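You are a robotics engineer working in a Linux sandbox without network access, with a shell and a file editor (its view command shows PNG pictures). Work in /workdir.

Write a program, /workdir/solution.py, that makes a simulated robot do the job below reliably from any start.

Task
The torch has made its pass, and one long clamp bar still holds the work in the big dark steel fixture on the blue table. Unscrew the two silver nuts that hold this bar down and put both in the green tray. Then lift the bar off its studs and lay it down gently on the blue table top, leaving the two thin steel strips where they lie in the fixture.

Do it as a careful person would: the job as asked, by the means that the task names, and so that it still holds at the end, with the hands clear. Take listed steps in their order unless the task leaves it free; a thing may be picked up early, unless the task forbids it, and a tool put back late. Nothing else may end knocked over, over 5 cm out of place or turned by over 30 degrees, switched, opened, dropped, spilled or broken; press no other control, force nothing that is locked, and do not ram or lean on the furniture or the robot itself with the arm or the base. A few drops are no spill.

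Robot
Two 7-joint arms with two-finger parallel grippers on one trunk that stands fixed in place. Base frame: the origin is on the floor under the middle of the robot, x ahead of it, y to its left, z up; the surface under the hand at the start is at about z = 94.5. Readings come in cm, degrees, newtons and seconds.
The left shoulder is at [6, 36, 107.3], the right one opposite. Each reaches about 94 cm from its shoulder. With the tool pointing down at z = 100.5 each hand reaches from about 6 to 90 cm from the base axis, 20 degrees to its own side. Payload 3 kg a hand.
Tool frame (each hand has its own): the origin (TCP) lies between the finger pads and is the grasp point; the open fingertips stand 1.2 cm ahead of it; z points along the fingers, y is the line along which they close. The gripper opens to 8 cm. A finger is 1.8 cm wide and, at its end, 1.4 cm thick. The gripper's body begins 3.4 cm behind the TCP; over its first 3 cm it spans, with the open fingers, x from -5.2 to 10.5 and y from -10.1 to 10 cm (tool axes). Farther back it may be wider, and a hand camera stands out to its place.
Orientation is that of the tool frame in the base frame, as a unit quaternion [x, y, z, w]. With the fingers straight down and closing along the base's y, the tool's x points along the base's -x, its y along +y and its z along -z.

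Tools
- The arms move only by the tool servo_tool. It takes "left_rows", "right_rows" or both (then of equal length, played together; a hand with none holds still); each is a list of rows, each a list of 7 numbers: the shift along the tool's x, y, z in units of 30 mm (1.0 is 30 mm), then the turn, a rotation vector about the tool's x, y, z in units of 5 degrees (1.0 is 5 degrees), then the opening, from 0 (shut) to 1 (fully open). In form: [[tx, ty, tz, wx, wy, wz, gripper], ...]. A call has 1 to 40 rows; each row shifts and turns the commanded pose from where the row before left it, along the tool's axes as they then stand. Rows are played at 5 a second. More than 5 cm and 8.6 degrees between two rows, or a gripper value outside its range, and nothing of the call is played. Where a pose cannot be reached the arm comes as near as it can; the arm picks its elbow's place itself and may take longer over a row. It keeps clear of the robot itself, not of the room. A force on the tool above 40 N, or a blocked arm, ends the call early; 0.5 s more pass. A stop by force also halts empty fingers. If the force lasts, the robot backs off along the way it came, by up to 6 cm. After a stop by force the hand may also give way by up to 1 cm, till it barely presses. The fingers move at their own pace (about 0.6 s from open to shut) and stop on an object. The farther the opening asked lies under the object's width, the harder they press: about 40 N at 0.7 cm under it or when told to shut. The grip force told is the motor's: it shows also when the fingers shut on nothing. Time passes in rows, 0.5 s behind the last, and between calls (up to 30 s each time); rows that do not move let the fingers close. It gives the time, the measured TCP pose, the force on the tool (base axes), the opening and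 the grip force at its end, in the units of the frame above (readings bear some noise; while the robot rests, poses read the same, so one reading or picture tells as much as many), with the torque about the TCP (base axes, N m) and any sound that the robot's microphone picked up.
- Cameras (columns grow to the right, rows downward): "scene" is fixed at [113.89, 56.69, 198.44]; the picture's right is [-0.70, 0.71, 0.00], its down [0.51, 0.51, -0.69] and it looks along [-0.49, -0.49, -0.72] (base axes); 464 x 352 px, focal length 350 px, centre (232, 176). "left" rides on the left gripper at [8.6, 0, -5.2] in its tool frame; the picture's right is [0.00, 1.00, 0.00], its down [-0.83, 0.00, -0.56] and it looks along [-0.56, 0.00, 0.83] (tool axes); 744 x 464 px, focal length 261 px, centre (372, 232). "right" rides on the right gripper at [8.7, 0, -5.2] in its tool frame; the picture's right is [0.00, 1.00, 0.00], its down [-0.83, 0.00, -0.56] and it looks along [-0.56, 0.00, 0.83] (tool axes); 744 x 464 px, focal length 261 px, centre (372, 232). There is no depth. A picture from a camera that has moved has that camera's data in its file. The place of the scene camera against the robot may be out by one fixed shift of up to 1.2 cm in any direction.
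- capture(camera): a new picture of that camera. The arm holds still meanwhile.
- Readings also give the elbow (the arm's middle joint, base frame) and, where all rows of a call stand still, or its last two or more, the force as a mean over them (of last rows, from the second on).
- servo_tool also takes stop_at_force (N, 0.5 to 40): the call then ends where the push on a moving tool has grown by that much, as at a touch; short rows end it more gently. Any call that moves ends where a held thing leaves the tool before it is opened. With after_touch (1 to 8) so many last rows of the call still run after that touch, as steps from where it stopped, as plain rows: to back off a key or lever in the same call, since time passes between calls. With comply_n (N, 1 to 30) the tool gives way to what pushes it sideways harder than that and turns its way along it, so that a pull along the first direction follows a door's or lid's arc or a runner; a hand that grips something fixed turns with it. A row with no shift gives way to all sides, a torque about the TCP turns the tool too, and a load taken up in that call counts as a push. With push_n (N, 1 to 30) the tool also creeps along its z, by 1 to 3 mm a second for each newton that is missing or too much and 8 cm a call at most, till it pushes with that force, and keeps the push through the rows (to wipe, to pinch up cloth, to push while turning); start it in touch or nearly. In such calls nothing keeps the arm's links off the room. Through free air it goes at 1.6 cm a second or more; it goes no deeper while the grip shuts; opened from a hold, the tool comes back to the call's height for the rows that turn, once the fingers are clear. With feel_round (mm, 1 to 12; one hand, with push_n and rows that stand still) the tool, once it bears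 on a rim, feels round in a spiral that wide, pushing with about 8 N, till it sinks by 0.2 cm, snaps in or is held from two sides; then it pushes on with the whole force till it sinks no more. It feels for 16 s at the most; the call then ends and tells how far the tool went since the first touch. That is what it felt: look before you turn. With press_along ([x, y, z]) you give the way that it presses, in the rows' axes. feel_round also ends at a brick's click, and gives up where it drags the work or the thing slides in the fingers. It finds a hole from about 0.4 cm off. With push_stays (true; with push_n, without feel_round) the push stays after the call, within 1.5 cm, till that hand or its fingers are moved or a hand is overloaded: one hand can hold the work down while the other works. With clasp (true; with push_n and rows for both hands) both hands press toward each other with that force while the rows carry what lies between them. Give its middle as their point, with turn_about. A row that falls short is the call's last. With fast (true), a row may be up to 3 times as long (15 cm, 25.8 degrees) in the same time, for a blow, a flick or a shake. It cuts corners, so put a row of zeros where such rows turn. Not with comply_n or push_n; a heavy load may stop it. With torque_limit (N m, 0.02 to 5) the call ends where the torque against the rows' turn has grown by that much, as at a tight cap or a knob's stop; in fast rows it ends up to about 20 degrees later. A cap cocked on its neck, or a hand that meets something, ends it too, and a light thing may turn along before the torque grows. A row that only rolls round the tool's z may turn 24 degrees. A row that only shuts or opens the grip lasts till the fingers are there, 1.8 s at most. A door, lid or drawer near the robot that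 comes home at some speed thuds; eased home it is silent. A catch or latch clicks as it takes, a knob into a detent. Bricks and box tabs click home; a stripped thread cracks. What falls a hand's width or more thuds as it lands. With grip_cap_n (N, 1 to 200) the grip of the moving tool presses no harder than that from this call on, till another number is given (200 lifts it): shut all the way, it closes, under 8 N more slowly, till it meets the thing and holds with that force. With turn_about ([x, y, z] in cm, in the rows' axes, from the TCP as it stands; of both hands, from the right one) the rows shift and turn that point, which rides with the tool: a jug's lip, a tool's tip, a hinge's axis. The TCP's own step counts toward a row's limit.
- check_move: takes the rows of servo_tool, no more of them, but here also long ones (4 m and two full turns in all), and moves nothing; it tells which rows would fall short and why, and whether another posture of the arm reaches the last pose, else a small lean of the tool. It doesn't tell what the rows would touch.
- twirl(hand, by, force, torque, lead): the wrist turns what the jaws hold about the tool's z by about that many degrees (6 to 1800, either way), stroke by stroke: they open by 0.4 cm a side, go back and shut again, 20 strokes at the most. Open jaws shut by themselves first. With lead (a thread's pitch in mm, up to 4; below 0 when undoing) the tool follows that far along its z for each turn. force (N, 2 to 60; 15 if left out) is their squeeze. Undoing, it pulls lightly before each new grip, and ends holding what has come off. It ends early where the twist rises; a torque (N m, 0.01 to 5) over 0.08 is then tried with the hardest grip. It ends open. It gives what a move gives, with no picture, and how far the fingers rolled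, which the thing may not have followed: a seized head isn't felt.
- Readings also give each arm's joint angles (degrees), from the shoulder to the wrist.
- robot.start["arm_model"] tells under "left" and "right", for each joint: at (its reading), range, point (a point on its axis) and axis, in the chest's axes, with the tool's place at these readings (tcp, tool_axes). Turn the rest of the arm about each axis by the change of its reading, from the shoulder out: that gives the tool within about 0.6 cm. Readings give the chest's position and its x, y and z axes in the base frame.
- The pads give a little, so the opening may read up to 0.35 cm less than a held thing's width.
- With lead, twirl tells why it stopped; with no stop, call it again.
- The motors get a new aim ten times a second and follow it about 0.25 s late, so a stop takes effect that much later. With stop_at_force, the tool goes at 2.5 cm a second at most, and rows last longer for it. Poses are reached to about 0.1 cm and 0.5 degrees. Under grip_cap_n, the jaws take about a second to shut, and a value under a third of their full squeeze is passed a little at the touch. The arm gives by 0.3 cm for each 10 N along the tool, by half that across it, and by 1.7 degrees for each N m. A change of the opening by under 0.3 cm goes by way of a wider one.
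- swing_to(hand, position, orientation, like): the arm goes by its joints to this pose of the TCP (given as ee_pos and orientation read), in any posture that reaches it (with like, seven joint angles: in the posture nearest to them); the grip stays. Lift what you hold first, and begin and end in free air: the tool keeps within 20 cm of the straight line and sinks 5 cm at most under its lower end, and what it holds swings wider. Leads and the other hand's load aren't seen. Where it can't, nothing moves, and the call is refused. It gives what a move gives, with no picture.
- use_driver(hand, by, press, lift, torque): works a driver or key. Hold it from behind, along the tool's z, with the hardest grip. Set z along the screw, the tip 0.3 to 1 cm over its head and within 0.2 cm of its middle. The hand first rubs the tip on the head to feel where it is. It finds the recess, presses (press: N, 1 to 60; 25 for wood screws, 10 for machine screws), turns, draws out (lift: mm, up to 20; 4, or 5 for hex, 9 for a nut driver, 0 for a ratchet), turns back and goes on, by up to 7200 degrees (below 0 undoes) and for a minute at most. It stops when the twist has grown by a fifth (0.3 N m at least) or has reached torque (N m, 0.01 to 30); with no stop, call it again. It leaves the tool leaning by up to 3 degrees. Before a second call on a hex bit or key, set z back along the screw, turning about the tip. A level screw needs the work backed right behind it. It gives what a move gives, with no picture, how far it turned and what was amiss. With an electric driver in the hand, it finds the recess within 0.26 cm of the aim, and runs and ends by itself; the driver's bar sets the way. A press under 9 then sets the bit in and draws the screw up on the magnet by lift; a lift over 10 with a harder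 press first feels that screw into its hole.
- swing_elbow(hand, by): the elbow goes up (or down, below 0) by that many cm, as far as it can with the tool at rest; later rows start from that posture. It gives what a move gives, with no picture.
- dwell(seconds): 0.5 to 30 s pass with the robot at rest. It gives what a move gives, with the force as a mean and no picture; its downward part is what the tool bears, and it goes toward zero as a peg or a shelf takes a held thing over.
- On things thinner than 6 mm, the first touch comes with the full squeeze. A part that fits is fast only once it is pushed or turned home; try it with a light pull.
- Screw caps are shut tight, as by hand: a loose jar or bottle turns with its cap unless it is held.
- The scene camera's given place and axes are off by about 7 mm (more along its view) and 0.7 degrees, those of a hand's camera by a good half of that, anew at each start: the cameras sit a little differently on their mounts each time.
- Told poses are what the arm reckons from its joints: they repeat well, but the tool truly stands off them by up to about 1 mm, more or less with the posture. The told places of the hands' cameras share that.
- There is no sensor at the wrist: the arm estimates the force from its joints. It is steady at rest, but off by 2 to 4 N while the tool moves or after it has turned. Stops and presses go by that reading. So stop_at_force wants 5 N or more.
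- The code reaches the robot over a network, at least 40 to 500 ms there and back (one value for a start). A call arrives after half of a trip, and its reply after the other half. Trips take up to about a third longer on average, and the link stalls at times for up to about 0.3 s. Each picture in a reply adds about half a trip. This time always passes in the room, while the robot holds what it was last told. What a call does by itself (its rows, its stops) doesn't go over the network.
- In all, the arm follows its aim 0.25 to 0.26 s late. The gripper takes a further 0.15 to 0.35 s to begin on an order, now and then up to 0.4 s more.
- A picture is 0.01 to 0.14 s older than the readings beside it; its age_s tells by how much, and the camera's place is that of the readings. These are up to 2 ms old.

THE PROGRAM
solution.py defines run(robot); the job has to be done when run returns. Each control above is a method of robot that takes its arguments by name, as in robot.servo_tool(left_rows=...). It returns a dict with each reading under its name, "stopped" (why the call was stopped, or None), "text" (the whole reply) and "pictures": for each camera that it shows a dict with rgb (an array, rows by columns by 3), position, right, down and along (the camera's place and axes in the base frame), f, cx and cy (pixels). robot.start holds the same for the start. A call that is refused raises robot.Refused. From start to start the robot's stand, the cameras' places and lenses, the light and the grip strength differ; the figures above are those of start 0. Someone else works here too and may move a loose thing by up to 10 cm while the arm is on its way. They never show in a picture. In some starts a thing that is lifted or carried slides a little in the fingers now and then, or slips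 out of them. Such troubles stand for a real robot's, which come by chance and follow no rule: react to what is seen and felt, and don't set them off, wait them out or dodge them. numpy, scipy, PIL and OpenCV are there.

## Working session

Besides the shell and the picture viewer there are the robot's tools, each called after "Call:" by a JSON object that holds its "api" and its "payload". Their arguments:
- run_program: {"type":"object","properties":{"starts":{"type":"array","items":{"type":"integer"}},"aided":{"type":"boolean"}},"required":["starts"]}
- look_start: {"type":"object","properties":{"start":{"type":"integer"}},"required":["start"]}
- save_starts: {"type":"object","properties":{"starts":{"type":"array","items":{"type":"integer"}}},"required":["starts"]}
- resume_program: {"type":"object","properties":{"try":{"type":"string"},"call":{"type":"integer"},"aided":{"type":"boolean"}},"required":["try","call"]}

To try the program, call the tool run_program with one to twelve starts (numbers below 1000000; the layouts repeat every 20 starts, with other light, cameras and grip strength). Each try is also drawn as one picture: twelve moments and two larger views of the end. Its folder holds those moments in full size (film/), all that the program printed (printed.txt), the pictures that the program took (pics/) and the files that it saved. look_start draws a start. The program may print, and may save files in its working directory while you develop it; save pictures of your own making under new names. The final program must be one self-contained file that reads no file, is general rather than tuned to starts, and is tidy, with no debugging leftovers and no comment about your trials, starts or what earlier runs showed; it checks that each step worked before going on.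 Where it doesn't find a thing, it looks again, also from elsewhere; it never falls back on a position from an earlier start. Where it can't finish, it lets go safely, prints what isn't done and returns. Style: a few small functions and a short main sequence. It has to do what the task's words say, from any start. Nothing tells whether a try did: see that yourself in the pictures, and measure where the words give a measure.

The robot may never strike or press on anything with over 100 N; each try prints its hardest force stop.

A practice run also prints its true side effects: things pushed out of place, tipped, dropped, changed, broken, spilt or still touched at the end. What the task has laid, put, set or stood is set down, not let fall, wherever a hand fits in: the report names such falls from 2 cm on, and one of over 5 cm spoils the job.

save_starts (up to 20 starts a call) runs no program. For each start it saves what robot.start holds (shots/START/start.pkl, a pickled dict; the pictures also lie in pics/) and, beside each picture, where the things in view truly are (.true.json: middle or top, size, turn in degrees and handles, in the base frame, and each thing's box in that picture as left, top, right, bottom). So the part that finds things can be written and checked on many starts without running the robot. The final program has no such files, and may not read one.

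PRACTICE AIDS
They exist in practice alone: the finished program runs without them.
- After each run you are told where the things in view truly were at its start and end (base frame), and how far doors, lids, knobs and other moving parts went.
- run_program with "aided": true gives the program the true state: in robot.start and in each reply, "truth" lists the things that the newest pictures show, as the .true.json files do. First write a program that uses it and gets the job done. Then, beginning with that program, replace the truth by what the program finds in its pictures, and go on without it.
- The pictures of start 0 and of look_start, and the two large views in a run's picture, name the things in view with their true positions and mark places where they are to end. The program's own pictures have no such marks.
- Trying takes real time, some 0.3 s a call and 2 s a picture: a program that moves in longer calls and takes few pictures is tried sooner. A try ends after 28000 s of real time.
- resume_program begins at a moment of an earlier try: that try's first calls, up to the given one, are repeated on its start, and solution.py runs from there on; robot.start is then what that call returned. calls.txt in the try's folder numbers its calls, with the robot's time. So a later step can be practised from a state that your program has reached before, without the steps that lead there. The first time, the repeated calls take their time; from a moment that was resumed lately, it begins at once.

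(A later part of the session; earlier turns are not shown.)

```bash
cd /workdir && cat shim.py && cat devlib.py && cat t_drop.py && ls runs
```

```text
# ---- practice shim
import pickle as _pk
class _Spy:
    def __init__(s, robot):
        s._r=robot; s.start=robot.start; s.Refused=robot.Refused; s.n=0; s.f=open('log.txt','w'); s.k=0
    def __getattr__(s, name):
        fn=getattr(s._r,name)
        def call(**kw):
            r=fn(**kw); s.n+=1
            extra=' | '.join(l for l in r['text'].split('\n') if not l.startswith(('left_','right_','chest','time_s','left joints','right joints')))
            if name=='capture':
                c=kw['camera']; _pk.dump({'pic':r['pictures'][c],'truth':r.get('truth')},open(f'cap{s.n:03d}_{c}.pkl','wb'))
                tr=[(t['name'][:7],t['centre'],t['yaw'],t['tilt']) for t in r.get('truth') or [] if t['name'].startswith(('flange','clamp','green'))]
                s.f.write(f'{s.n} cap {c} {tr}\n')
            elif name!='check_move':
                for h in ('left','right'):
                    if h+'_rows' in kw or kw.get('hand')==h:
                        x=Rotation.from_quat(r[h+'_orientation']).apply([-1,0,0])
                        s.f.write(f"{s.n} {name[:5]} {h[0]} t{r['time_s']:.0f} {r[h+'_ee_pos']} {np.degrees(np.arctan2(x[1],x[0])):.0f} F{r[h+'_contact_force']} gap {r[h+'_finger_gap']} {r[h+'_grip_force']:.0f} {'T' if 'stop_at_force' in kw else ''} {extra}\n")
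            s.f.flush()
            return r
        return call
_run=run
def run(robot):
    _run(_Spy(robot))


# ---- practice helpers
def fast_strokes(arms, studs, n=17):
    y0={'left':-180,'right':-60}
    arms.opening={h:4.2 for h in HANDS}
    arms.move({h:(*studs[h],BAR_TOP+8,y0[h]) for h in HANDS})
    arms.move({h:(*studs[h],BAR_TOP+3.5,y0[h]) for h in HANDS})
    g=4.2/8
    for k in range(n):
        arms.move({h:(*studs[h],BAR_TOP+NUT_HANG+0.07+k*0.1333,y0[h]) for h in HANDS},step=1)
        rows=[[0]*7]*2+[[0,0,0,0,0,-4.8,0]]*10+[[0]*7]+[[0]*6+[g]]*2+[[0,0,0,0,0,4.8,g]]*10
        arms.play({h:rows for h in HANDS})
    arms.to_height(HANDS,BAR_TOP+12)
    arms.move({h:(*studs[h],BAR_TOP+12,0) for h in HANDS})
def finish_nut(arms,hand,stud,yaw=0):
    arms.opening[hand]=5.0
    arms.move({hand:(*stud,BAR_TOP+10,yaw)})
    arms.move({hand:(*stud,BAR_TOP+NUT_HANG+2.25,yaw)},step=1.5)
    arms.jaws([hand],0)
    for _ in range(3):
        arms.reading=arms.robot.twirl(hand=hand,by=-1800,force=40,lead=-PITCH_MM)
        if 'come off' in (arms.reading['stopped'] or ''): return BAR_TOP
    raise Unfinished('dev: not off')
def truth(arms,name):
    out={}
    for c in ('scene','right','left'):
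        for t in arms.robot._r.capture(camera=c)['truth']:
            if t['name']==name: out[tuple(t['centre'])]=t
        if len(out)>=(2 if name=='flange nut' else 1): break
    return list(out.values())
def note(arms,*a): arms.robot.f.write('## '+' '.join(str(x) for x in a)+'\n')

def run(robot):
    arms=Arms(robot)
    rng=np.random.default_rng(int(abs(robot.start['left_ee_pos'][0])*100))
    pictures=arms.survey(32)
    tray=middle_of(tray_outline(pictures['right']))
    studs=find_studs(arms); middle=(studs['left']+studs['right'])/2
    spot=free_place(pictures,middle)
    fast_strokes(arms,studs)
    finish_nut(arms,'right',studs['right'])
    h='right'; s=studs[h]
    hi,lo=STUD_TOP+0.6+NUT_HANG,TRAY_RIM+0.9+NUT_HANG
    arms.move({h:(*s,hi+1,0)})
    plans=[((s[0],s[1]+4),(-1,0),hi),((s[0]-4,s[1]),(-1,0),hi),((s[0]-10,s[1]),(-1,0),lo),((spot[0],s[1]+12),(0,-1),lo),((tray[0]-5,tray[1]+17),(0,-1),lo),((tray[0]-3,tray[1]+9),(0.3,-1),lo)]
    for k,(p,d,z) in enumerate(plans):
        p=np.array(p)+rng.uniform(-1,1,2); d=np.array(d)
        arms.to_height([h],hi+1); arms.move({h:(*p,hi+1,0)}); arms.to_height([h],z)
        if k%2:
            arms.play({h:[[0,0,0,0,rng.choice([-1.5,1.5]),0,0]]*3})
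        v=arms.turn(h).inv().apply([*d*1.0,0])/3
        arms.play({h:[[*v,0,0,0,0]]+[[*v,0,0,0,0.5]]*4})
        arms.opening[h]=8
        arms.survey(32); arms.survey(55)
        t=min(truth(arms,'flange nut'),key=lambda t:t['centre'][1]); note(arms,'drop',k,p,t)
        c=np.array(t['centre'])
        arms.move({h:(c[0]+7.6,c[1],TABLE_Z+16,0)}); arms.look(h)
        for yaw in (0,90,45):
            arms.opening[h]=5.5
            arms.move({h:(*c[:2],TABLE_Z+11,yaw)}); arms.to_height([h],c[2]+4)
            lv=arms.touch_down([h],TABLE_Z+TIP-0.6)-TIP
            arms.to_height([h],lv+NUT_HANG); arms.jaws([h],0); arms.to_height([h],hi+1)
            note(arms,'pick',yaw,arms.holds(h),arms.gap(h))
            if arms.holds(h): break
        else: break
    if arms.holds(h):
        arms.move({h:(*tray,hi,0)}); set_nut_down(arms,h)
    arms.survey(45,24)
    finish_nut(arms,'left',studs['left']); carry_clear(arms,'left',middle[0])
    arms.move({'left':(spot[0]-3,38,arms.place('left')[2],0)}); set_nut_down(arms,'left')
    arms.survey(45)
    along=np.array([0,1.])
    def both(at,z): return {q:(*(at+13*SIDE[q]*along),z,-90*SIDE[q]) for q in HANDS}
    at=middle
    for k,(dx,z,who) in enumerate([(rng.uniform(0.5,4),102.7,HANDS if rng.random()<0.5 else ('left',)),(9,99.3,HANDS),(rng.uniform(11,15),99.3,('right',))]):
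        arms.opening={q:8 for q in HANDS}
        arms.move(both(at,TABLE_Z+16)); arms.to_height(HANDS,TABLE_Z+9)
        zz=arms.touch_down(HANDS,TABLE_Z)+0.15; arms.to_height(HANDS,zz); arms.jaws(HANDS,0)
        if not all(arms.holds(q,6) for q in HANDS): break
        arms.move(both(at,max(z,102.7 if k==0 else 0)),step=0.6); arms.move(both(middle-[dx,0],z),step=1)
        arms.jaws(who,7.5); arms.jaws(who,0)
        note(arms,'bar drop',dx,who,truth(arms,'clamp bar'))
        for q in HANDS:
            if arms.holds(q,6): arms.touch_down([q],TABLE_Z)
        arms.jaws(HANDS,8); arms.to_height(HANDS,TABLE_Z+18)
        arms.look('left'); arms.look('right'); arms.survey(45)
        t=truth(arms,'clamp bar')[0]; note(arms,'bar lies',t,truth(arms,'steel coupon'))
        at=np.array(t['centre'][:2])
        if t['tilt']>6 or abs(t['yaw']+90)>2: break
002_start0
003_start0
004_start1
004_start10
004_start11
004_start12
004_start2
004_start3
004_start4
004_start5
004_start6
004_start7
004_start8
004_start9
005_start1
005_start2
005_start3
005_start6
006_start12
006_start4
006_start5
006_start9
007_start12
007_start4
007_start5
007_start9
008_start20
008_start21
008_start22
008_start23
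009_start20
010_start20
011_start20
012_start20
```

```bash
cd /workdir && cat core.py shim.py > solution.py && python -c "import solution"
```

```text
(no output)
```

Call:
{"api": "run_program", "payload": {"starts": [24,25,26,27,28,29,30,31]}}

```text
start 24: the program ran to its end; ended at 953 s after 141 calls; force stops 0; side effects: none; picture: runs/013_start24/film.png
truly, at the start (base frame, cm): steel clamping fixture middle [57.6, 0.8, 97.6], turned -90.0 degrees; clamp bar middle [52.6, 0.8, 97.8], turned -90.0 degrees; blue table top [58.0, 0.0, 94.5], turned -90.0 degrees; steel coupon middle [53.8, 0.8, 97.1], turned -90.0 degrees; steel coupon middle [61.4, 0.8, 97.1], turned -90.0 degrees; flange nut middle [52.6, -18.0, 99.0], turned -90.0 degrees; flange nut middle [52.6, 19.6, 99.0], turned -90.0 degrees; red weld button middle [75.9, 47.6, 108.8], slid to -0.0 (shut 0.0, open 0.5); cover glass drawer middle [59.0, 51.4, 104.7], slid to -0.0 (shut 0.0, open 8.2); green finished work tray middle [40.5, -43.0, 96.5], turned -90.0 degrees; laser welding torch middle [82.9, 53.3, 105.8], turned -99.0 degrees
truly, at the end (base frame, cm): steel clamping fixture middle [57.6, 0.8, 97.6], turned -90.0 degrees; clamp bar middle [32.3, 0.9, 95.0], turned -90.0 degrees; blue table top [58.0, 0.0, 94.5], turned -90.0 degrees; steel coupon middle [53.8, 0.8, 97.1], turned -90.0 degrees; steel coupon middle [61.4, 0.8, 97.1], turned -90.0 degrees; flange nut middle [40.7, -39.2, 95.6], turned -30.0 degrees; green finished work tray middle [40.5, -43.0, 96.5], turned -90.0 degrees; flange nut middle [40.4, -47.3, 95.6], turned 150.0 degrees
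truly, parts that move: red weld button slides from 0 (shut) to 5 (open) mm: -0 at the start, -0 to -0 on the way, -0 at the end; cover glass drawer slides from 0 (shut) to 82 (open) mm: -0 at the start, -0 to -0 on the way, -0 at the end
Looking again: the nut was lost on its way

start 25: the program ran to its end; ended at 949 s after 135 calls; force stops 0; side effects: none; picture: runs/013_start25/film.png
truly, at the start (base frame, cm): steel clamping fixture middle [62.6, 5.8, 97.6], turned -90.0 degrees; clamp bar middle [57.6, 5.8, 97.8], turned -90.0 degrees; blue table top [63.0, 5.0, 94.5], turned -90.0 degrees; steel coupon middle [58.8, 5.8, 97.1], turned -90.0 degrees; steel coupon middle [66.4, 5.8, 97.1], turned -90.0 degrees; flange nut middle [57.6, -13.0, 99.0], turned -90.0 degrees; flange nut middle [57.6, 24.6, 99.0], turned -90.0 degrees; green finished work tray middle [45.5, -38.0, 96.5], turned -90.0 degrees; jig bolt middle [91.2, 1.7, 97.4], turned -90.0 degrees; cover glass drawer middle [64.0, 56.5, 104.7], slid to -0.0 (shut 0.0, open 8.2); curved steel piece middle [93.8, 5.8, 97.4], turned -90.0 degrees; square steel workpiece middle [93.1, 5.8, 95.8], turned -90.0 degrees; jig bolt middle [96.8, 3.2, 97.4], turned -90.0 degrees; jig bolt middle [91.2, 9.9, 97.4], turned -90.0 degrees
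truly, at the end (base frame, cm): steel clamping fixture middle [62.6, 5.8, 97.6], turned -90.0 degrees; clamp bar middle [37.6, 5.8, 95.0], turned -90.0 degrees; blue table top [63.0, 5.0, 94.5], turned -90.0 degrees; steel coupon middle [58.8, 5.8, 97.1], turned -90.0 degrees; steel coupon middle [66.4, 5.8, 97.1], turned -90.0 degrees; flange nut middle [44.7, -33.4, 95.6], turned -91.0 degrees; green finished work tray middle [45.5, -38.0, 96.5], turned -90.0 degrees; flange nut middle [44.9, -41.5, 95.6], turned 150.0 degrees
truly, parts that move: cover glass drawer slides from 0 (shut) to 82 (open) mm: -0 at the start, -0 to -0 on the way, -0 at the end; red weld button slides from 0 (shut) to 5 (open) mm: -0 at the start, -0 to -0 on the way, -0 at the end

start 26: the program ran to its end; ended at 929 s after 134 calls; force stops 1, the hardest at 40 N; side effects: none; picture: runs/013_start26/film.png
truly, at the start (base frame, cm): steel clamping fixture middle [62.6, 0.8, 97.6], turned -90.0 degrees; clamp bar middle [57.6, 0.8, 97.8], turned -90.0 degrees; blue table top [63.0, 0.0, 94.5], turned -90.0 degrees; steel coupon middle [58.8, 0.8, 97.1], turned -90.0 degrees; steel coupon middle [66.4, 0.8, 97.1], turned -90.0 degrees; flange nut middle [57.6, -18.0, 99.0], turned -90.0 degrees; flange nut middle [57.6, 19.6, 99.0], turned -90.0 degrees; cover glass drawer middle [64.0, 51.4, 104.7], slid to -0.0 (shut 0.0, open 8.2); red weld button middle [80.9, 47.5, 108.8], slid to -0.0 (shut 0.0, open 0.5); green finished work tray middle [45.5, -43.0, 96.5], turned -90.0 degrees; laser welding torch middle [87.9, 53.3, 105.8], turned -99.0 degrees; jig bolt middle [91.2, 4.9, 97.4], turned -90.0 degrees
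truly, at the end (base frame, cm): steel clamping fixture middle [62.6, 0.8, 97.6], turned -90.0 degrees; clamp bar middle [38.2, 0.8, 95.0], turned -90.0 degrees; blue table top [63.0, 0.0, 94.5], turned -90.0 degrees; steel coupon middle [58.8, 0.8, 97.1], turned -90.0 degrees; steel coupon middle [66.4, 0.8, 97.1], turned -90.0 degrees; flange nut middle [45.4, -39.3, 95.6], turned -60.0 degrees; green finished work tray middle [45.5, -43.0, 96.5], turned -90.0 degrees; flange nut middle [45.5, -47.4, 95.6], turned 150.0 degrees
truly, parts that move: cover glass drawer slides from 0 (shut) to 82 (open) mm: -0 at the start, -0 to -0 on the way, -0 at the end; red weld button slides from 0 (shut) to 5 (open) mm: -0 at the start, -0 to -0 on the way, -0 at the end

start 27: the program ran to its end; ended at 921 s after 125 calls; force stops 0; side effects: none; picture: runs/013_start27/film.png
truly, at the start (base frame, cm): steel clamping fixture middle [57.6, 0.8, 97.6], turned -90.0 degrees; clamp bar middle [52.6, 0.8, 97.8], turned -90.0 degrees; blue table top [58.0, 0.0, 94.5], turned -90.0 degrees; steel coupon middle [53.8, 0.8, 97.1], turned -90.0 degrees; steel coupon middle [61.4, 0.8, 97.1], turned -90.0 degrees; red weld button middle [75.9, 47.6, 108.8], slid to -0.0 (shut 0.0, open 0.5); cover glass drawer middle [59.0, 51.4, 104.7], slid to -0.0 (shut 0.0, open 8.2); flange nut middle [52.6, 19.6, 99.0], turned -90.0 degrees; flange nut middle [52.6, -18.0, 99.0], turned -90.0 degrees; laser welding torch middle [82.9, 53.3, 105.8], turned -99.0 degrees; jig bolt middle [86.2, -3.3, 97.4], turned -90.0 degrees
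truly, at the end (base frame, cm): steel clamping fixture middle [57.6, 0.8, 97.6], turned -90.0 degrees; clamp bar middle [32.7, 0.9, 95.0], turned -90.0 degrees; blue table top [58.0, 0.0, 94.5], turned -90.0 degrees; steel coupon middle [53.8, 0.8, 97.1], turned -90.0 degrees; steel coupon middle [61.4, 0.8, 97.1], turned -90.0 degrees; flange nut middle [40.2, -39.1, 95.6], turned -43.0 degrees; green finished work tray middle [40.5, -43.0, 96.5], turned -90.0 degrees; flange nut middle [40.0, -47.1, 95.6], turned -30.0 degrees
truly, parts that move: red weld button slides from 0 (shut) to 5 (open) mm: -0 at the start, -0 to -0 on the way, -0 at the end; cover glass drawer slides from 0 (shut) to 82 (open) mm: -0 at the start, -0 to -0 on the way, -0 at the end

start 28: the program ran to its end; ended at 926 s after 134 calls; force stops 0; side effects: none; picture: runs/013_start28/film.png
truly, at the start (base frame, cm): steel clamping fixture middle [62.6, 5.8, 97.6], turned -90.0 degrees; clamp bar middle [57.6, 5.8, 97.8], turned -90.0 degrees; blue table top [63.0, 5.0, 94.5], turned -90.0 degrees; steel coupon middle [58.8, 5.8, 97.1], turned -90.0 degrees; steel coupon middle [66.4, 5.8, 97.1], turned -90.0 degrees; flange nut middle [57.6, 24.6, 99.0], turned -90.0 degrees; flange nut middle [57.6, -13.0, 99.0], turned -90.0 degrees; cover glass drawer middle [64.0, 56.4, 104.7], slid to -0.0 (shut 0.0, open 8.2); green finished work tray middle [45.5, -38.0, 96.5], turned -90.0 degrees; red weld button middle [80.9, 52.5, 108.8], slid to -0.0 (shut 0.0, open 0.5)
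truly, at the end (base frame, cm): steel clamping fixture middle [62.6, 5.8, 97.6], turned -90.0 degrees; clamp bar middle [37.5, 5.8, 95.0], turned -90.0 degrees; blue table top [63.0, 5.0, 94.5], turned -90.0 degrees; steel coupon middle [58.8, 5.8, 97.1], turned -90.0 degrees; steel coupon middle [66.4, 5.8, 97.1], turned -90.0 degrees; flange nut middle [45.0, -33.8, 95.6], turned -59.0 degrees; green finished work tray middle [45.5, -38.0, 96.5], turned -90.0 degrees; flange nut middle [44.9, -41.9, 95.6], turned 150.0 degrees
truly, parts that move: cover glass drawer slides from 0 (shut) to 82 (open) mm: -0 at the start, -0 to -0 on the way, -0 at the end; red weld button slides from 0 (shut) to 5 (open) mm: -0 at the start, -0 to -0 on the way, -0 at the end

start 29: the program ran to its end; ended at 974 s after 135 calls; force stops 1, the hardest at 40 N; side effects: none; picture: runs/013_start29/film.png
truly, at the start (base frame, cm): steel clamping fixture middle [62.6, 0.8, 97.6], turned -90.0 degrees; clamp bar middle [57.6, 0.8, 97.8], turned -90.0 degrees; blue table top [63.0, 0.0, 94.5], turned -90.0 degrees; steel coupon middle [58.8, 0.8, 97.1], turned -90.0 degrees; steel coupon middle [66.4, 0.8, 97.1], turned -90.0 degrees; flange nut middle [57.6, 19.6, 99.0], turned -90.0 degrees; flange nut middle [57.6, -18.0, 99.0], turned -90.0 degrees; cover glass drawer middle [64.0, 51.4, 104.7], slid to -0.0 (shut 0.0, open 8.2); red weld button middle [80.9, 47.5, 108.8], slid to -0.0 (shut 0.0, open 0.5); green finished work tray middle [45.5, -43.0, 96.5], turned -90.0 degrees; jig bolt middle [91.2, 4.9, 97.4], turned -90.0 degrees; laser welding torch middle [87.9, 53.3, 105.8], turned -99.0 degrees; jig bolt middle [91.2, -3.3, 97.4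], turned -90.0 degrees; curved steel piece middle [93.8, 0.8, 97.4], turned -90.0 degrees; square steel workpiece middle [93.1, 0.8, 95.8], turned -90.0 degrees; jig bolt middle [96.8, 3.4, 97.4], turned -90.0 degrees
truly, at the end (base frame, cm): steel clamping fixture middle [62.6, 0.8, 97.6], turned -90.0 degrees; clamp bar middle [37.7, 0.8, 95.0], turned -90.0 degrees; blue table top [63.0, 0.0, 94.5], turned -90.0 degrees; steel coupon middle [58.8, 0.8, 97.1], turned -90.0 degrees; steel coupon middle [66.4, 0.8, 97.1], turned -90.0 degrees; flange nut middle [45.5, -39.0, 95.6], turned -30.0 degrees; green finished work tray middle [45.5, -43.0, 96.5], turned -90.0 degrees; flange nut middle [45.4, -47.1, 95.6], turned 150.0 degrees
truly, parts that move: cover glass drawer slides from 0 (shut) to 82 (open) mm: -0 at the start, -0 to -0 on the way, -0 at the end; red weld button slides from 0 (shut) to 5 (open) mm: -0 at the start, -0 to -0 on the way, -0 at the end

start 30: the program ran to its end; ended at 927 s after 125 calls; force stops 0; side effects: none; picture: runs/013_start30/film.png
truly, at the start (base frame, cm): steel clamping fixture middle [57.6, 0.8, 97.6], turned -90.0 degrees; clamp bar middle [52.6, 0.8, 97.8], turned -90.0 degrees; blue table top [58.0, 0.0, 94.5], turned -90.0 degrees; steel coupon middle [53.8, 0.8, 97.1], turned -90.0 degrees; steel coupon middle [61.4, 0.8, 97.1], turned -90.0 degrees; flange nut middle [52.6, -18.0, 99.0], turned -90.0 degrees; flange nut middle [52.6, 19.6, 99.0], turned -90.0 degrees; green finished work tray middle [40.5, -43.0, 96.5], turned -90.0 degrees; red weld button middle [75.9, 47.6, 108.8], slid to -0.0 (shut 0.0, open 0.5); cover glass drawer middle [59.0, 51.4, 104.7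], slid to -0.0 (shut 0.0, open 8.2); laser welding torch middle [82.9, 53.3, 105.8], turned -99.0 degrees; jig bolt middle [86.2, 4.9, 97.4], turned -90.0 degrees
truly, at the end (base frame, cm): steel clamping fixture middle [57.6, 0.8, 97.6], turned -90.0 degrees; clamp bar middle [32.2, 0.9, 95.0], turned -90.0 degrees; blue table top [58.0, 0.0, 94.5], turned -90.0 degrees; steel coupon middle [53.8, 0.8, 97.1], turned -90.0 degrees; steel coupon middle [61.4, 0.8, 97.1], turned -90.0 degrees; flange nut middle [40.5, -38.8, 95.6], turned -29.0 degrees; green finished work tray middle [40.5, -43.0, 96.5], turned -90.0 degrees; flange nut middle [40.2, -46.7, 95.6], turned 150.0 degrees
truly, parts that move: red weld button slides from 0 (shut) to 5 (open) mm: -0 at the start, -0 to -0 on the way, -0 at the end; cover glass drawer slides from 0 (shut) to 82 (open) mm: -0 at the start, -0 to -0 on the way, -0 at the end

start 31: the program ran to its end; ended at 944 s after 135 calls; force stops 0; side effects: none; picture: runs/013_start31/film.png
truly, at the start (base frame, cm): steel clamping fixture middle [62.6, 5.8, 97.6], turned -90.0 degrees; clamp bar middle [57.6, 5.8, 97.8], turned -90.0 degrees; blue table top [63.0, 5.0, 94.5], turned -90.0 degrees; steel coupon middle [58.8, 5.8, 97.1], turned -90.0 degrees; steel coupon middle [66.4, 5.8, 97.1], turned -90.0 degrees; flange nut middle [57.6, -13.0, 99.0], turned -90.0 degrees; flange nut middle [57.6, 24.6, 99.0], turned -90.0 degrees; cover glass drawer middle [64.0, 56.4, 104.7], slid to -0.0 (shut 0.0, open 8.2); green finished work tray middle [45.5, -38.0, 96.5], turned -90.0 degrees; jig bolt middle [91.2, 1.7, 97.4], turned -90.0 degrees; curved steel piece middle [93.8, 5.8,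 97.4], turned -90.0 degrees; jig bolt middle [96.8, 3.2, 97.4], turned -90.0 degrees; square steel workpiece middle [93.1, 5.8, 95.8], turned -90.0 degrees; jig bolt middle [91.2, 9.9, 97.4], turned -90.0 degrees; red weld button middle [80.9, 52.5, 108.8], slid to -0.0 (shut 0.0, open 0.5)
truly, at the end (base frame, cm): steel clamping fixture middle [62.6, 5.8, 97.6], turned -90.0 degrees; clamp bar middle [37.6, 5.8, 95.0], turned -90.0 degrees; blue table top [63.0, 5.0, 94.5], turned -90.0 degrees; steel coupon middle [58.8, 5.8, 97.1], turned -90.0 degrees; steel coupon middle [66.4, 5.8, 97.1], turned -90.0 degrees; flange nut middle [45.2, -33.7, 95.6], turned -60.0 degrees; green finished work tray middle [45.5, -38.0, 96.5], turned -90.0 degrees; flange nut middle [44.7, -41.8, 95.6], turned 150.0 degrees
truly, parts that move: cover glass drawer slides from 0 (shut) to 82 (open) mm: -0 at the start, -0 to -0 on the way, -0 at the end; red weld button slides from 0 (shut) to 5 (open) mm: -0 at the start, -0 to -0 on the way, -0 at the end
```

```bash
cd /workdir; ls runs/013_start24; cat runs/013_start24/printed.txt; cut -c1-230 runs/013_start24/log.txt
```

```text
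calls.txt
cap003_left.pkl
cap004_right.pkl
cap006_left.pkl
cap007_right.pkl
cap009_left.pkl
cap010_right.pkl
cap013_left.pkl
cap014_right.pkl
cap017_left.pkl
cap018_right.pkl
cap021_right.pkl
cap023_right.pkl
cap039_right.pkl
cap046_left.pkl
cap047_right.pkl
cap050_left.pkl
cap052_left.pkl
cap074_left.pkl
cap075_right.pkl
cap078_right.pkl
cap080_right.pkl
cap090_left.pkl
cap091_right.pkl
cap094_right.pkl
cap096_right.pkl
cap104_right.pkl
cap111_left.pkl
cap112_right.pkl
cap115_left.pkl
cap116_right.pkl
cap136_left.pkl
cap137_right.pkl
film
film.png
log.txt
pics
printed.txt
solution.py
Looking again: the nut was lost on its way
1 servo l t1 [58.21, 25.74, 124.5] 0 F[-0.6, -1.6, -1.7] gap 8.0 0  
1 servo r t1 [51.37, -24.55, 124.48] 0 F[0.1, 0.2, -0.2] gap 8.0 0  
2 servo l t3 [53.0, 18.01, 124.47] -0 F[3.2, -0.5, -0.2] gap 8.0 0  
2 servo r t3 [53.02, -18.01, 124.45] -0 F[-0.9, 0.7, -0.1] gap 8.0 0  
3 cap left []
4 cap right []
5 servo l t6 [59.09, 19.5, 109.35] 0 F[1.3, -1.8, -1.2] gap 8.0 0  
5 servo r t6 [59.31, -17.45, 109.45] 0 F[-0.8, 0.0, 2.0] gap 8.0 0  
6 cap left []
7 cap right []
8 servo l t12 [45.22, 19.54, 109.34] 180 F[2.9, -3.6, -0.1] gap 8.0 0  
8 servo r t12 [45.4, -17.59, 109.05] 180 F[0.0, 2.6, -1.5] gap 8.0 0  
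9 cap left []
10 cap right []
11 servo l t15 [45.21, 19.62, 124.59] -180 F[2.2, -3.9, -2.4] gap 8.0 0  
11 servo r t15 [45.45, -17.57, 124.52] -180 F[-1.1, 2.1, -2.2] gap 8.0 0  
12 servo l t21 [32.01, 24.03, 124.5] -0 F[2.2, -1.4, -1.2] gap 8.0 0  
12 servo r t21 [32.01, -23.96, 124.54] -0 F[-0.4, 1.3, 0.3] gap 8.0 0  
13 cap left []
14 cap right []
15 servo l t23 [32.01, 24.0, 124.5] 0 F[1.7, -0.2, -2.4] gap 8.0 0  
15 servo r t23 [32.05, -23.99, 124.52] -0 F[-1.0, 0.9, 0.2] gap 8.0 0  
16 servo l t24 [32.05, 24.01, 124.5] 0 F[1.2, -0.6, -2.7] gap 8.0 0  
16 servo r t24 [32.05, -24.01, 124.43] 0 F[0.6, 0.9, 0.3] gap 8.0 0  
17 cap left []
18 cap right []
19 servo l t26 [32.03, 32.07, 124.45] -0 F[2.0, -0.1, -3.7] gap 8.0 0  
20 servo r t29 [56.68, -17.53, 110.48] 0 F[-1.1, 1.7, 2.4] gap 5.5 0  
21 cap right []
22 servo r t31 [59.1, -17.55, 110.57] -0 F[-1.2, 0.6, 1.6] gap 5.5 0  
23 cap right []
24 servo r t34 [52.6, -18.02, 110.45] -60 F[-0.1, -2.0, 1.6] gap 5.5 0  
25 servo r t35 [52.59, -17.86, 101.91] -60 F[0.0, -1.5, 0.9] gap 5.5 0  
26 servo r t38 [52.65, -17.91, 99.52] -60 F[-1.6, -0.1, 0.5] gap 5.5 0 T stopped in row 13 (right hand): the force on the tool changed by as much as was asked; the commanded pose now lies on the row's line, as far along as the too
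27 servo r t39 [52.53, -17.92, 99.82] -60 F[-1.5, -0.3, 0.0] gap 5.5 0  
28 servo r t41 [52.53, -17.91, 99.83] -60 F[-1.3, -0.6, 0.3] gap 2.36 23  
29 servo r t48 [52.55, -18.09, 99.82] 60 F[-1.3, -0.4, -1.3] gap 2.36 23  
30 twirl r t113 [52.57, -18.03, 100.41] -160 F[-1.4, 4.5, -3.8] gap 3.76 0  fingers rolled: -860.0 | strokes: 6
31 twirl r t188 [52.58, -18.02, 100.9] -150 F[-1.6, 3.4, -3.5] gap 3.76 0  fingers rolled: -910.0 | strokes: 6
32 twirl r t262 [52.57, -18.02, 101.39] -150 F[-1.1, 5.1, -2.9] gap 3.76 0  fingers rolled: -900.0 | strokes: 6
33 twirl r t337 [52.58, -18.02, 101.9] -150 F[-0.8, 4.4, -2.8] gap 3.76 0  fingers rolled: -900.0 | strokes: 6
34 twirl r t396 [52.57, -18.08, 102.75] -150 F[-0.5, 4.2, -5.2] gap 2.36 23  fingers rolled: -720.0 | strokes: 5 | stopped: it has come off its thread and is still held
35 servo r t398 [52.54, -18.08, 103.11] -150 F[-1.1, 4.1, -5.1] gap 2.36 23  
36 servo r t399 [46.6, -18.06, 103.1] -150 F[-0.4, 5.3, -3.4] gap 2.36 22  
37 servo r t400 [46.66, -18.08, 101.32] -150 F[-1.0, 5.0, -2.8] gap 2.36 24  
38 servo r t407 [40.42, -47.33, 101.28] 0 F[-0.9, 1.9, -2.2] gap 2.36 23  
39 cap right []
40 servo r t412 [40.42, -47.27, 96.85] -0 F[-1.1, 0.8, 2.2] gap 2.36 23 T stopped in row 21 (right hand): the force on the tool changed by as much as was asked; the commanded pose now lies on the row's line, as far along as the to
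41 servo r t413 [40.42, -47.28, 96.85] -0 F[-1.2, 1.0, 1.5] gap 2.36 23  
42 servo r t415 [40.43, -47.27, 96.85] -0 F[-0.9, 0.5, 0.5] gap 4.36 0  
43 servo r t417 [40.28, -47.32, 110.52] -0 F[-0.5, -0.9, 0.2] gap 4.36 0  
44 servo l t419 [31.98, 31.98, 124.48] -0 F[2.3, -1.2, -1.8] gap 8.0 0  
44 servo r t419 [40.35, -47.32, 124.51] -0 F[0.6, -0.5, 1.1] gap 4.36 0  
45 servo l t421 [32.0, 24.0, 124.58] 0 F[1.7, 1.5, -1.7] gap 8.0 0  
45 servo r t421 [31.97, -24.03, 124.5] 0 F[0.6, 0.1, 1.1] gap 4.36 0  
46 cap left []
47 cap right []
48 servo r t424 [32.06, -32.03, 124.46] 0 F[0.0, -0.2, 1.1] gap 4.36 0  
49 servo l t427 [56.79, 19.61, 110.57] 0 F[1.3, 0.7, -2.5] gap 5.5 0  
50 cap left []
51 servo l t429 [58.92, 19.77, 110.48] -0 F[0.5, 0.5, -1.7] gap 5.5 0  
52 cap left []
53 servo l t433 [52.72, 19.88, 110.39] -60 F[2.4, -2.3, 2.2] gap 5.5 0  
54 servo l t434 [52.64, 19.66, 101.96] -60 F[2.2, -0.5, -0.9] gap 5.5 0  
55 servo l t437 [52.66, 19.69, 99.52] -60 F[-1.8, -1.6, -1.1] gap 5.5 0 T stopped in row 12 (left hand): the force on the tool changed by as much as was asked; the commanded pose now lies on the row's line, as far along as the too
56 servo l t438 [52.57, 19.8, 99.84] -60 F[-2.2, -2.3, -3.0] gap 5.5 0  
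57 servo l t440 [52.55, 19.77, 99.83] -60 F[-2.7, -2.5, -2.8] gap 2.36 24  
58 servo l t447 [52.6, 19.53, 99.83] 60 F[0.2, -4.2, -0.6] gap 2.36 24  
59 twirl l t522 [52.63, 19.62, 100.44] 80 F[-2.2, 0.7, -1.3] gap 3.76 0  fingers rolled: -920.0 | strokes: 6
60 twirl l t597 [52.64, 19.63, 100.93] 81 F[-1.7, 0.5, -1.8] gap 3.76 0  fingers rolled: -900.0 | strokes: 6
61 twirl l t672 [52.65, 19.63, 101.43] 81 F[-2.0, -0.1, -2.2] gap 3.76 0  fingers rolled: -900.0 | strokes: 6
62 twirl l t747 [52.61, 19.59, 101.9] 81 F[-1.0, 0.7, 0.2] gap 3.76 0  fingers rolled: -900.0 | strokes: 6
63 twirl l t806 [52.58, 19.66, 102.77] 81 F[-2.2, 2.0, -3.3] gap 2.36 23  fingers rolled: -720.0 | strokes: 5 | stopped: it has come off its thread and is still held
64 servo l t807 [52.61, 19.66, 103.2] 82 F[-3.2, 2.0, -4.4] gap 2.36 23  
65 servo l t808 [46.59, 19.71, 103.17] 81 F[0.7, -0.8, -0.8] gap 2.36 23  
66 servo l t809 [46.59, 19.63, 101.32] 81 F[-0.5, 2.2, 0.7] gap 2.36 23  
67 servo l t812 [32.38, 0.86, 101.2] 0 F[-0.3, 1.4, -1.1] gap 2.36 23  
68 servo l t817 [32.43, 0.94, 96.42] 0 F[1.2, -0.6, 1.8] gap 2.36 23 T stopped in row 22 (left hand): the force on the tool changed by as much as was asked; the commanded pose now lies on the row's line, as far along as the tool g
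69 servo l t819 [32.43, 0.93, 96.42] 0 F[1.0, -0.6, 1.6] gap 2.36 23  
70 servo l t820 [32.43, 0.93, 96.42] 0 F[1.0, -0.7, 1.5] gap 4.36 0  
71 servo l t822 [32.37, 0.88, 110.52] 0 F[0.4, -1.6, 0.3] gap 4.36 0  
72 servo l t824 [32.46, 0.95, 124.52] 0 F[-1.1, -2.8, -2.7] gap 4.36 0  
72 servo r t824 [32.0, -32.03, 124.56] 0 F[-0.2, 0.6, 0.9] gap 4.36 0  
73 servo l t826 [32.05, 23.97, 124.45] -0 F[0.8, -4.6, -0.1] gap 4.36 0  
73 servo r t826 [31.93, -24.11, 124.48] 0 F[-0.2, -1.2, 0.2] gap 4.36 0  
74 cap left []
75 cap right []
76 servo l t829 [32.0, 32.03, 124.51] 0 F[-0.3, -3.9, -1.5] gap 4.36 0  
77 servo r t832 [34.65, 2.3, 110.47] -0 F[0.7, -0.1, 1.4] gap 5.56 0  
78 cap right []
79 servo r t833 [37.97, 1.26, 110.48] 0 F[-0.5, 0.5, 0.2] gap 5.56 0  
80 cap right []
81 servo r t835 [32.2, 0.95, 110.6] 15 F[-0.3, -0.3, 1.6] gap 5.56 0  
82 servo r t836 [32.05, 1.05, 102.31] 15 F[0.5, 0.1, 1.7] gap 5.56 0  
83 servo r t843 [32.12, 1.07, 95.74] 15 F[-0.9, 0.2, -0.4] gap 5.56 0 T stopped in row 29 (right hand): the force on the tool changed by as much as was asked; the commanded pose now lies on the row's line, as far along as the tool
84 servo r t844 [32.1, 0.96, 96.06] 15 F[-0.5, 0.3, -1.5] gap 5.56 0  
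85 servo r t846 [32.1, 0.96, 96.06] 15 F[-0.4, 0.5, -1.2] gap 2.34 23  
86 servo r t847 [32.01, 1.02, 101.12] 15 F[-1.7, 0.2, -1.6] gap 0.0 18  
87 servo r t848 [32.03, 0.97, 101.16] 15 F[0.0, 0.2, -0.7] gap 0.0 18  stopped in row 1 (right hand): the held thing left the tool; the commanded pose is now the measured one
88 servo l t850 [32.04, 31.97, 124.53] 0 F[0.9, -2.9, -0.6] gap 4.36 0  
88 servo r t850 [32.08, 1.01, 124.54] 15 F[-0.3, 0.3, -0.6] gap 0.0 18  
89 servo l t853 [31.99, 23.97, 124.49] 0 F[0.5, -1.7, 0.0] gap 4.36 0  
89 servo r t853 [31.93, -23.99, 124.51] 0 F[-0.1, 1.1, 0.3] gap 0.0 18  
90 cap left []
91 cap right []
92 servo l t855 [31.98, 32.01, 124.48] 0 F[0.1, -2.9, -0.6] gap 4.36 0  
93 servo r t858 [34.71, 2.26, 110.44] -0 F[1.0, -0.2, -0.9] gap 5.52 0  
94 cap right []
95 servo r t860 [38.13, 1.25, 110.56] 0 F[-0.8, -0.5, -0.2] gap 5.52 0  
96 cap right []
97 servo r t861 [32.16, 1.22, 110.45] 15 F[2.0, 0.5, -1.6] gap 5.52 0  
98 servo r t862 [32.1, 1.19, 102.42] 15 F[-1.4, -0.2, -0.2] gap 5.52 0  
99 servo r t869 [32.07, 1.25, 95.73] 15 F[1.2, 0.9, 0.5] gap 5.52 0 T stopped in row 30 (right hand): the force on the tool changed by as much as was asked; the commanded pose now lies on the row's line, as far along as the tool g
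100 servo r t870 [32.12, 1.1, 96.09] 15 F[1.3, 1.5, -0.8] gap 5.52 0  
101 servo r t872 [32.12, 1.11, 96.08] 15 F[1.7, 1.4, -0.4] gap 2.34 23  
102 servo r t873 [32.1, 1.08, 101.05] 15 F[0.8, -0.2, -0.5] gap 2.34 22  
103 servo r t878 [40.41, -39.15, 101.22] 0 F[1.9, 0.3, -2.2] gap 2.34 24  
104 cap right []
105 servo r t884 [40.44, -39.17, 96.49] 0 F[-0.6, -0.2, 1.5] gap 2.34 23 T stopped in row 22 (right hand): the force on the tool changed by as much as was asked; the commanded pose now lies on the row's line, as far along as the t
106 servo r t885 [40.43, -39.17, 96.49] 0 F[-0.9, -0.7, 1.8] gap 2.34 23  
107 servo r t887 [40.43, -39.17, 96.49] 0 F[-0.7, -0.9, 1.5] gap 4.34 0  
108 servo r t889 [40.39, -39.15, 110.43] 0 F[-0.1, 0.1, 1.1] gap 4.34 0  
109 servo l t890 [32.0, 32.01, 124.46] 0 F[-0.5, -2.8, 1.5] gap 4.36 0  
109 servo r t890 [40.36, -39.24, 124.55] 0 F[-0.3, -1.2, 1.2] gap 4.34 0  
110 servo l t892 [31.97, 23.97, 124.55] 0 F[-0.2, -2.7, -0.5] gap 4.36 0  
110 servo r t892 [32.13, -23.96, 124.46] -0 F[-0.1, -0.2, 2.2] gap 4.34 0  
111 cap left []
112 cap right []
113 servo l t894 [31.99, 23.99, 124.54] 0 F[-0.3, -3.1, -0.7] gap 4.36 0  
113 servo r t894 [32.13, -23.93, 124.56] -0 F[-0.8, 0.4, 1.9] gap 4.34 0  
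114 servo l t895 [31.98, 23.99, 124.44] 0 F[-0.7, -3.4, -0.2] gap 4.36 0  
114 servo r t895 [31.99, -24.1, 124.45] 0 F[-1.3, -0.1, 1.5] gap 4.34 0  
115 cap left []
116 cap right []
117 servo l t900 [52.68, 13.86, 112.62] -90 F[0.5, -4.1, 0.2] gap 8.0 0  
117 servo r t900 [52.68, -12.15, 112.47] 90 F[-0.8, 2.3, -0.2] gap 8.0 0  
118 servo l t901 [52.64, 13.83, 103.75] -90 F[-0.9, -3.3, 0.6] gap 8.0 0  
118 servo r t901 [52.59, -12.13, 103.7] 90 F[0.5, 1.0, -0.1] gap 8.0 0  
119 servo l t902 [52.61, 13.82, 103.77] -90 F[-0.4, -2.9, 1.1] gap 8.0 0  
119 servo r t902 [52.56, -12.14, 103.72] 90 F[0.3, 1.4, 0.2] gap 8.0 0  
120 servo l t908 [52.65, 13.91, 98.23] -90 F[0.2, 0.3, 0.8] gap 8.0 0 T stopped in row 25 (left hand): the force on the tool changed by as much as was asked; the commanded pose now lies on the row's line, as far along as the tool 
121 servo l t909 [52.65, 13.91, 98.34] -90 F[0.3, -0.2, -1.1] gap 8.0 0  
122 servo r t915 [52.61, -12.16, 98.25] 90 F[1.0, 0.8, 0.0] gap 8.0 0 T stopped in row 24 (right hand): the force on the tool changed by as much as was asked; the commanded pose now lies on the row's line, as far along as the tool
123 servo r t916 [52.6, -12.14, 98.39] 90 F[0.9, 1.3, -0.2] gap 8.0 0  
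124 servo l t917 [52.63, 13.92, 98.34] -90 F[0.1, -0.6, -2.3] gap 7.0 23  
124 servo r t917 [52.6, -12.13, 98.4] 90 F[0.6, 1.4, -0.3] gap 7.0 23  
125 servo l t919 [52.64, 13.9, 102.67] -90 F[0.6, -0.9, -13.3] gap 7.0 23  
125 servo r t919 [52.56, -12.15, 102.76] 90 F[-0.5, -0.5, -10.8] gap 7.0 23  
126 servo l t921 [46.69, 13.87, 102.8] -90 F[0.7, -1.6, -12.7] gap 7.0 23  
126 servo r t921 [46.66, -12.16, 102.76] 90 F[0.8, 1.5, -11.5] gap 7.0 23  
127 servo l t923 [46.61, 13.93, 99.06] -90 F[-0.2, 0.2, -8.4] gap 7.0 23  
127 servo r t923 [46.6, -12.09, 99.02] 90 F[0.8, 0.7, -9.9] gap 7.0 23  
128 servo l t927 [32.4, 14.04, 99.06] -90 F[4.3, -3.0, -11.9] gap 7.0 23  
128 servo r t927 [32.35, -11.98, 98.93] 90 F[-2.4, 2.7, -11.0] gap 7.0 23  
129 servo l t931 [32.36, 14.06, 95.76] -90 F[0.9, -2.4, -9.4] gap 7.0 23 T stopped in row 16 (left hand): the force on the tool changed by as much as was asked; the commanded pose now lies on the row's line, as far along as the to
129 servo r t931 [32.25, -11.95, 95.75] 90 F[-0.6, 2.9, -11.4] gap 7.0 23 T stopped in row 16 (left hand): the force on the tool changed by as much as was asked; the commanded pose now lies on the row's line, as far along as the t
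130 servo l t932 [32.39, 14.02, 95.79] -90 F[0.9, -2.9, -10.9] gap 7.0 23  
130 servo r t932 [32.33, -11.98, 95.76] 90 F[-1.5, 3.4, -10.4] gap 7.0 23  
131 servo l t934 [32.32, 14.08, 95.77] -91 F[-1.5, -1.4, 1.0] gap 8.0 0  
131 servo r t934 [32.38, -12.07, 95.76] 90 F[0.1, 1.2, -0.2] gap 8.0 0  
132 servo l t936 [32.3, 14.17, 110.5] -91 F[-2.3, -0.2, -0.9] gap 8.0 0  
132 servo r t936 [32.37, -12.01, 110.57] 90 F[0.2, 0.4, -0.2] gap 8.0 0  
133 servo l t937 [32.3, 14.17, 110.46] -91 F[-2.9, 0.1, -0.2] gap 8.0 0  
133 servo r t937 [32.35, -12.01, 110.52] 90 F[-0.4, 0.5, 0.0] gap 8.0 0  
134 servo l t938 [32.31, 14.15, 112.49] -91 F[-2.5, -1.9, -0.2] gap 8.0 0  
134 servo r t938 [32.35, -12.04, 112.47] 90 F[0.5, -0.8, -0.1] gap 8.0 0  
135 servo l t939 [32.31, 14.02, 112.47] -90 F[-2.6, -1.7, 0.0] gap 8.0 0  
135 servo r t939 [32.32, -11.96, 112.47] 90 F[0.6, -1.1, -0.2] gap 8.0 0  
136 cap left []
137 cap right []
138 servo l t943 [32.29, 14.07, 112.54] -90 F[-2.9, -0.7, -0.1] gap 0.0 16  
138 servo r t943 [32.32, -11.96, 112.47] 90 F[0.2, -1.0, -0.9] gap 0.0 18  
139 servo l t944 [32.45, 14.0, 103.65] -90 F[-3.1, 1.7, 0.4] gap 0.0 16  
139 servo r t944 [32.41, -12.0, 103.72] 90 F[-0.2, 2.1, 0.1] gap 0.0 18  
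140 servo l t951 [32.42, 14.02, 96.73] -90 F[1.7, -1.2, 3.0] gap 0.0 16 T stopped in row 31 (right hand): the force on the tool changed by as much as was asked; the commanded pose now lies on the row's line, as far along as the to
140 servo r t951 [32.37, -11.97, 96.74] 90 F[1.5, 0.1, 0.2] gap 0.0 19 T stopped in row 31 (right hand): the force on the tool changed by as much as was asked; the commanded pose now lies on the row's line, as far along as the too
141 servo l t953 [32.43, 14.03, 112.54] -90 F[1.8, -2.3, -2.9] gap 0.0 16  
141 servo r t953 [32.43, -12.02, 112.52] 90 F[1.5, -0.2, -0.8] gap 0.0 18  
```

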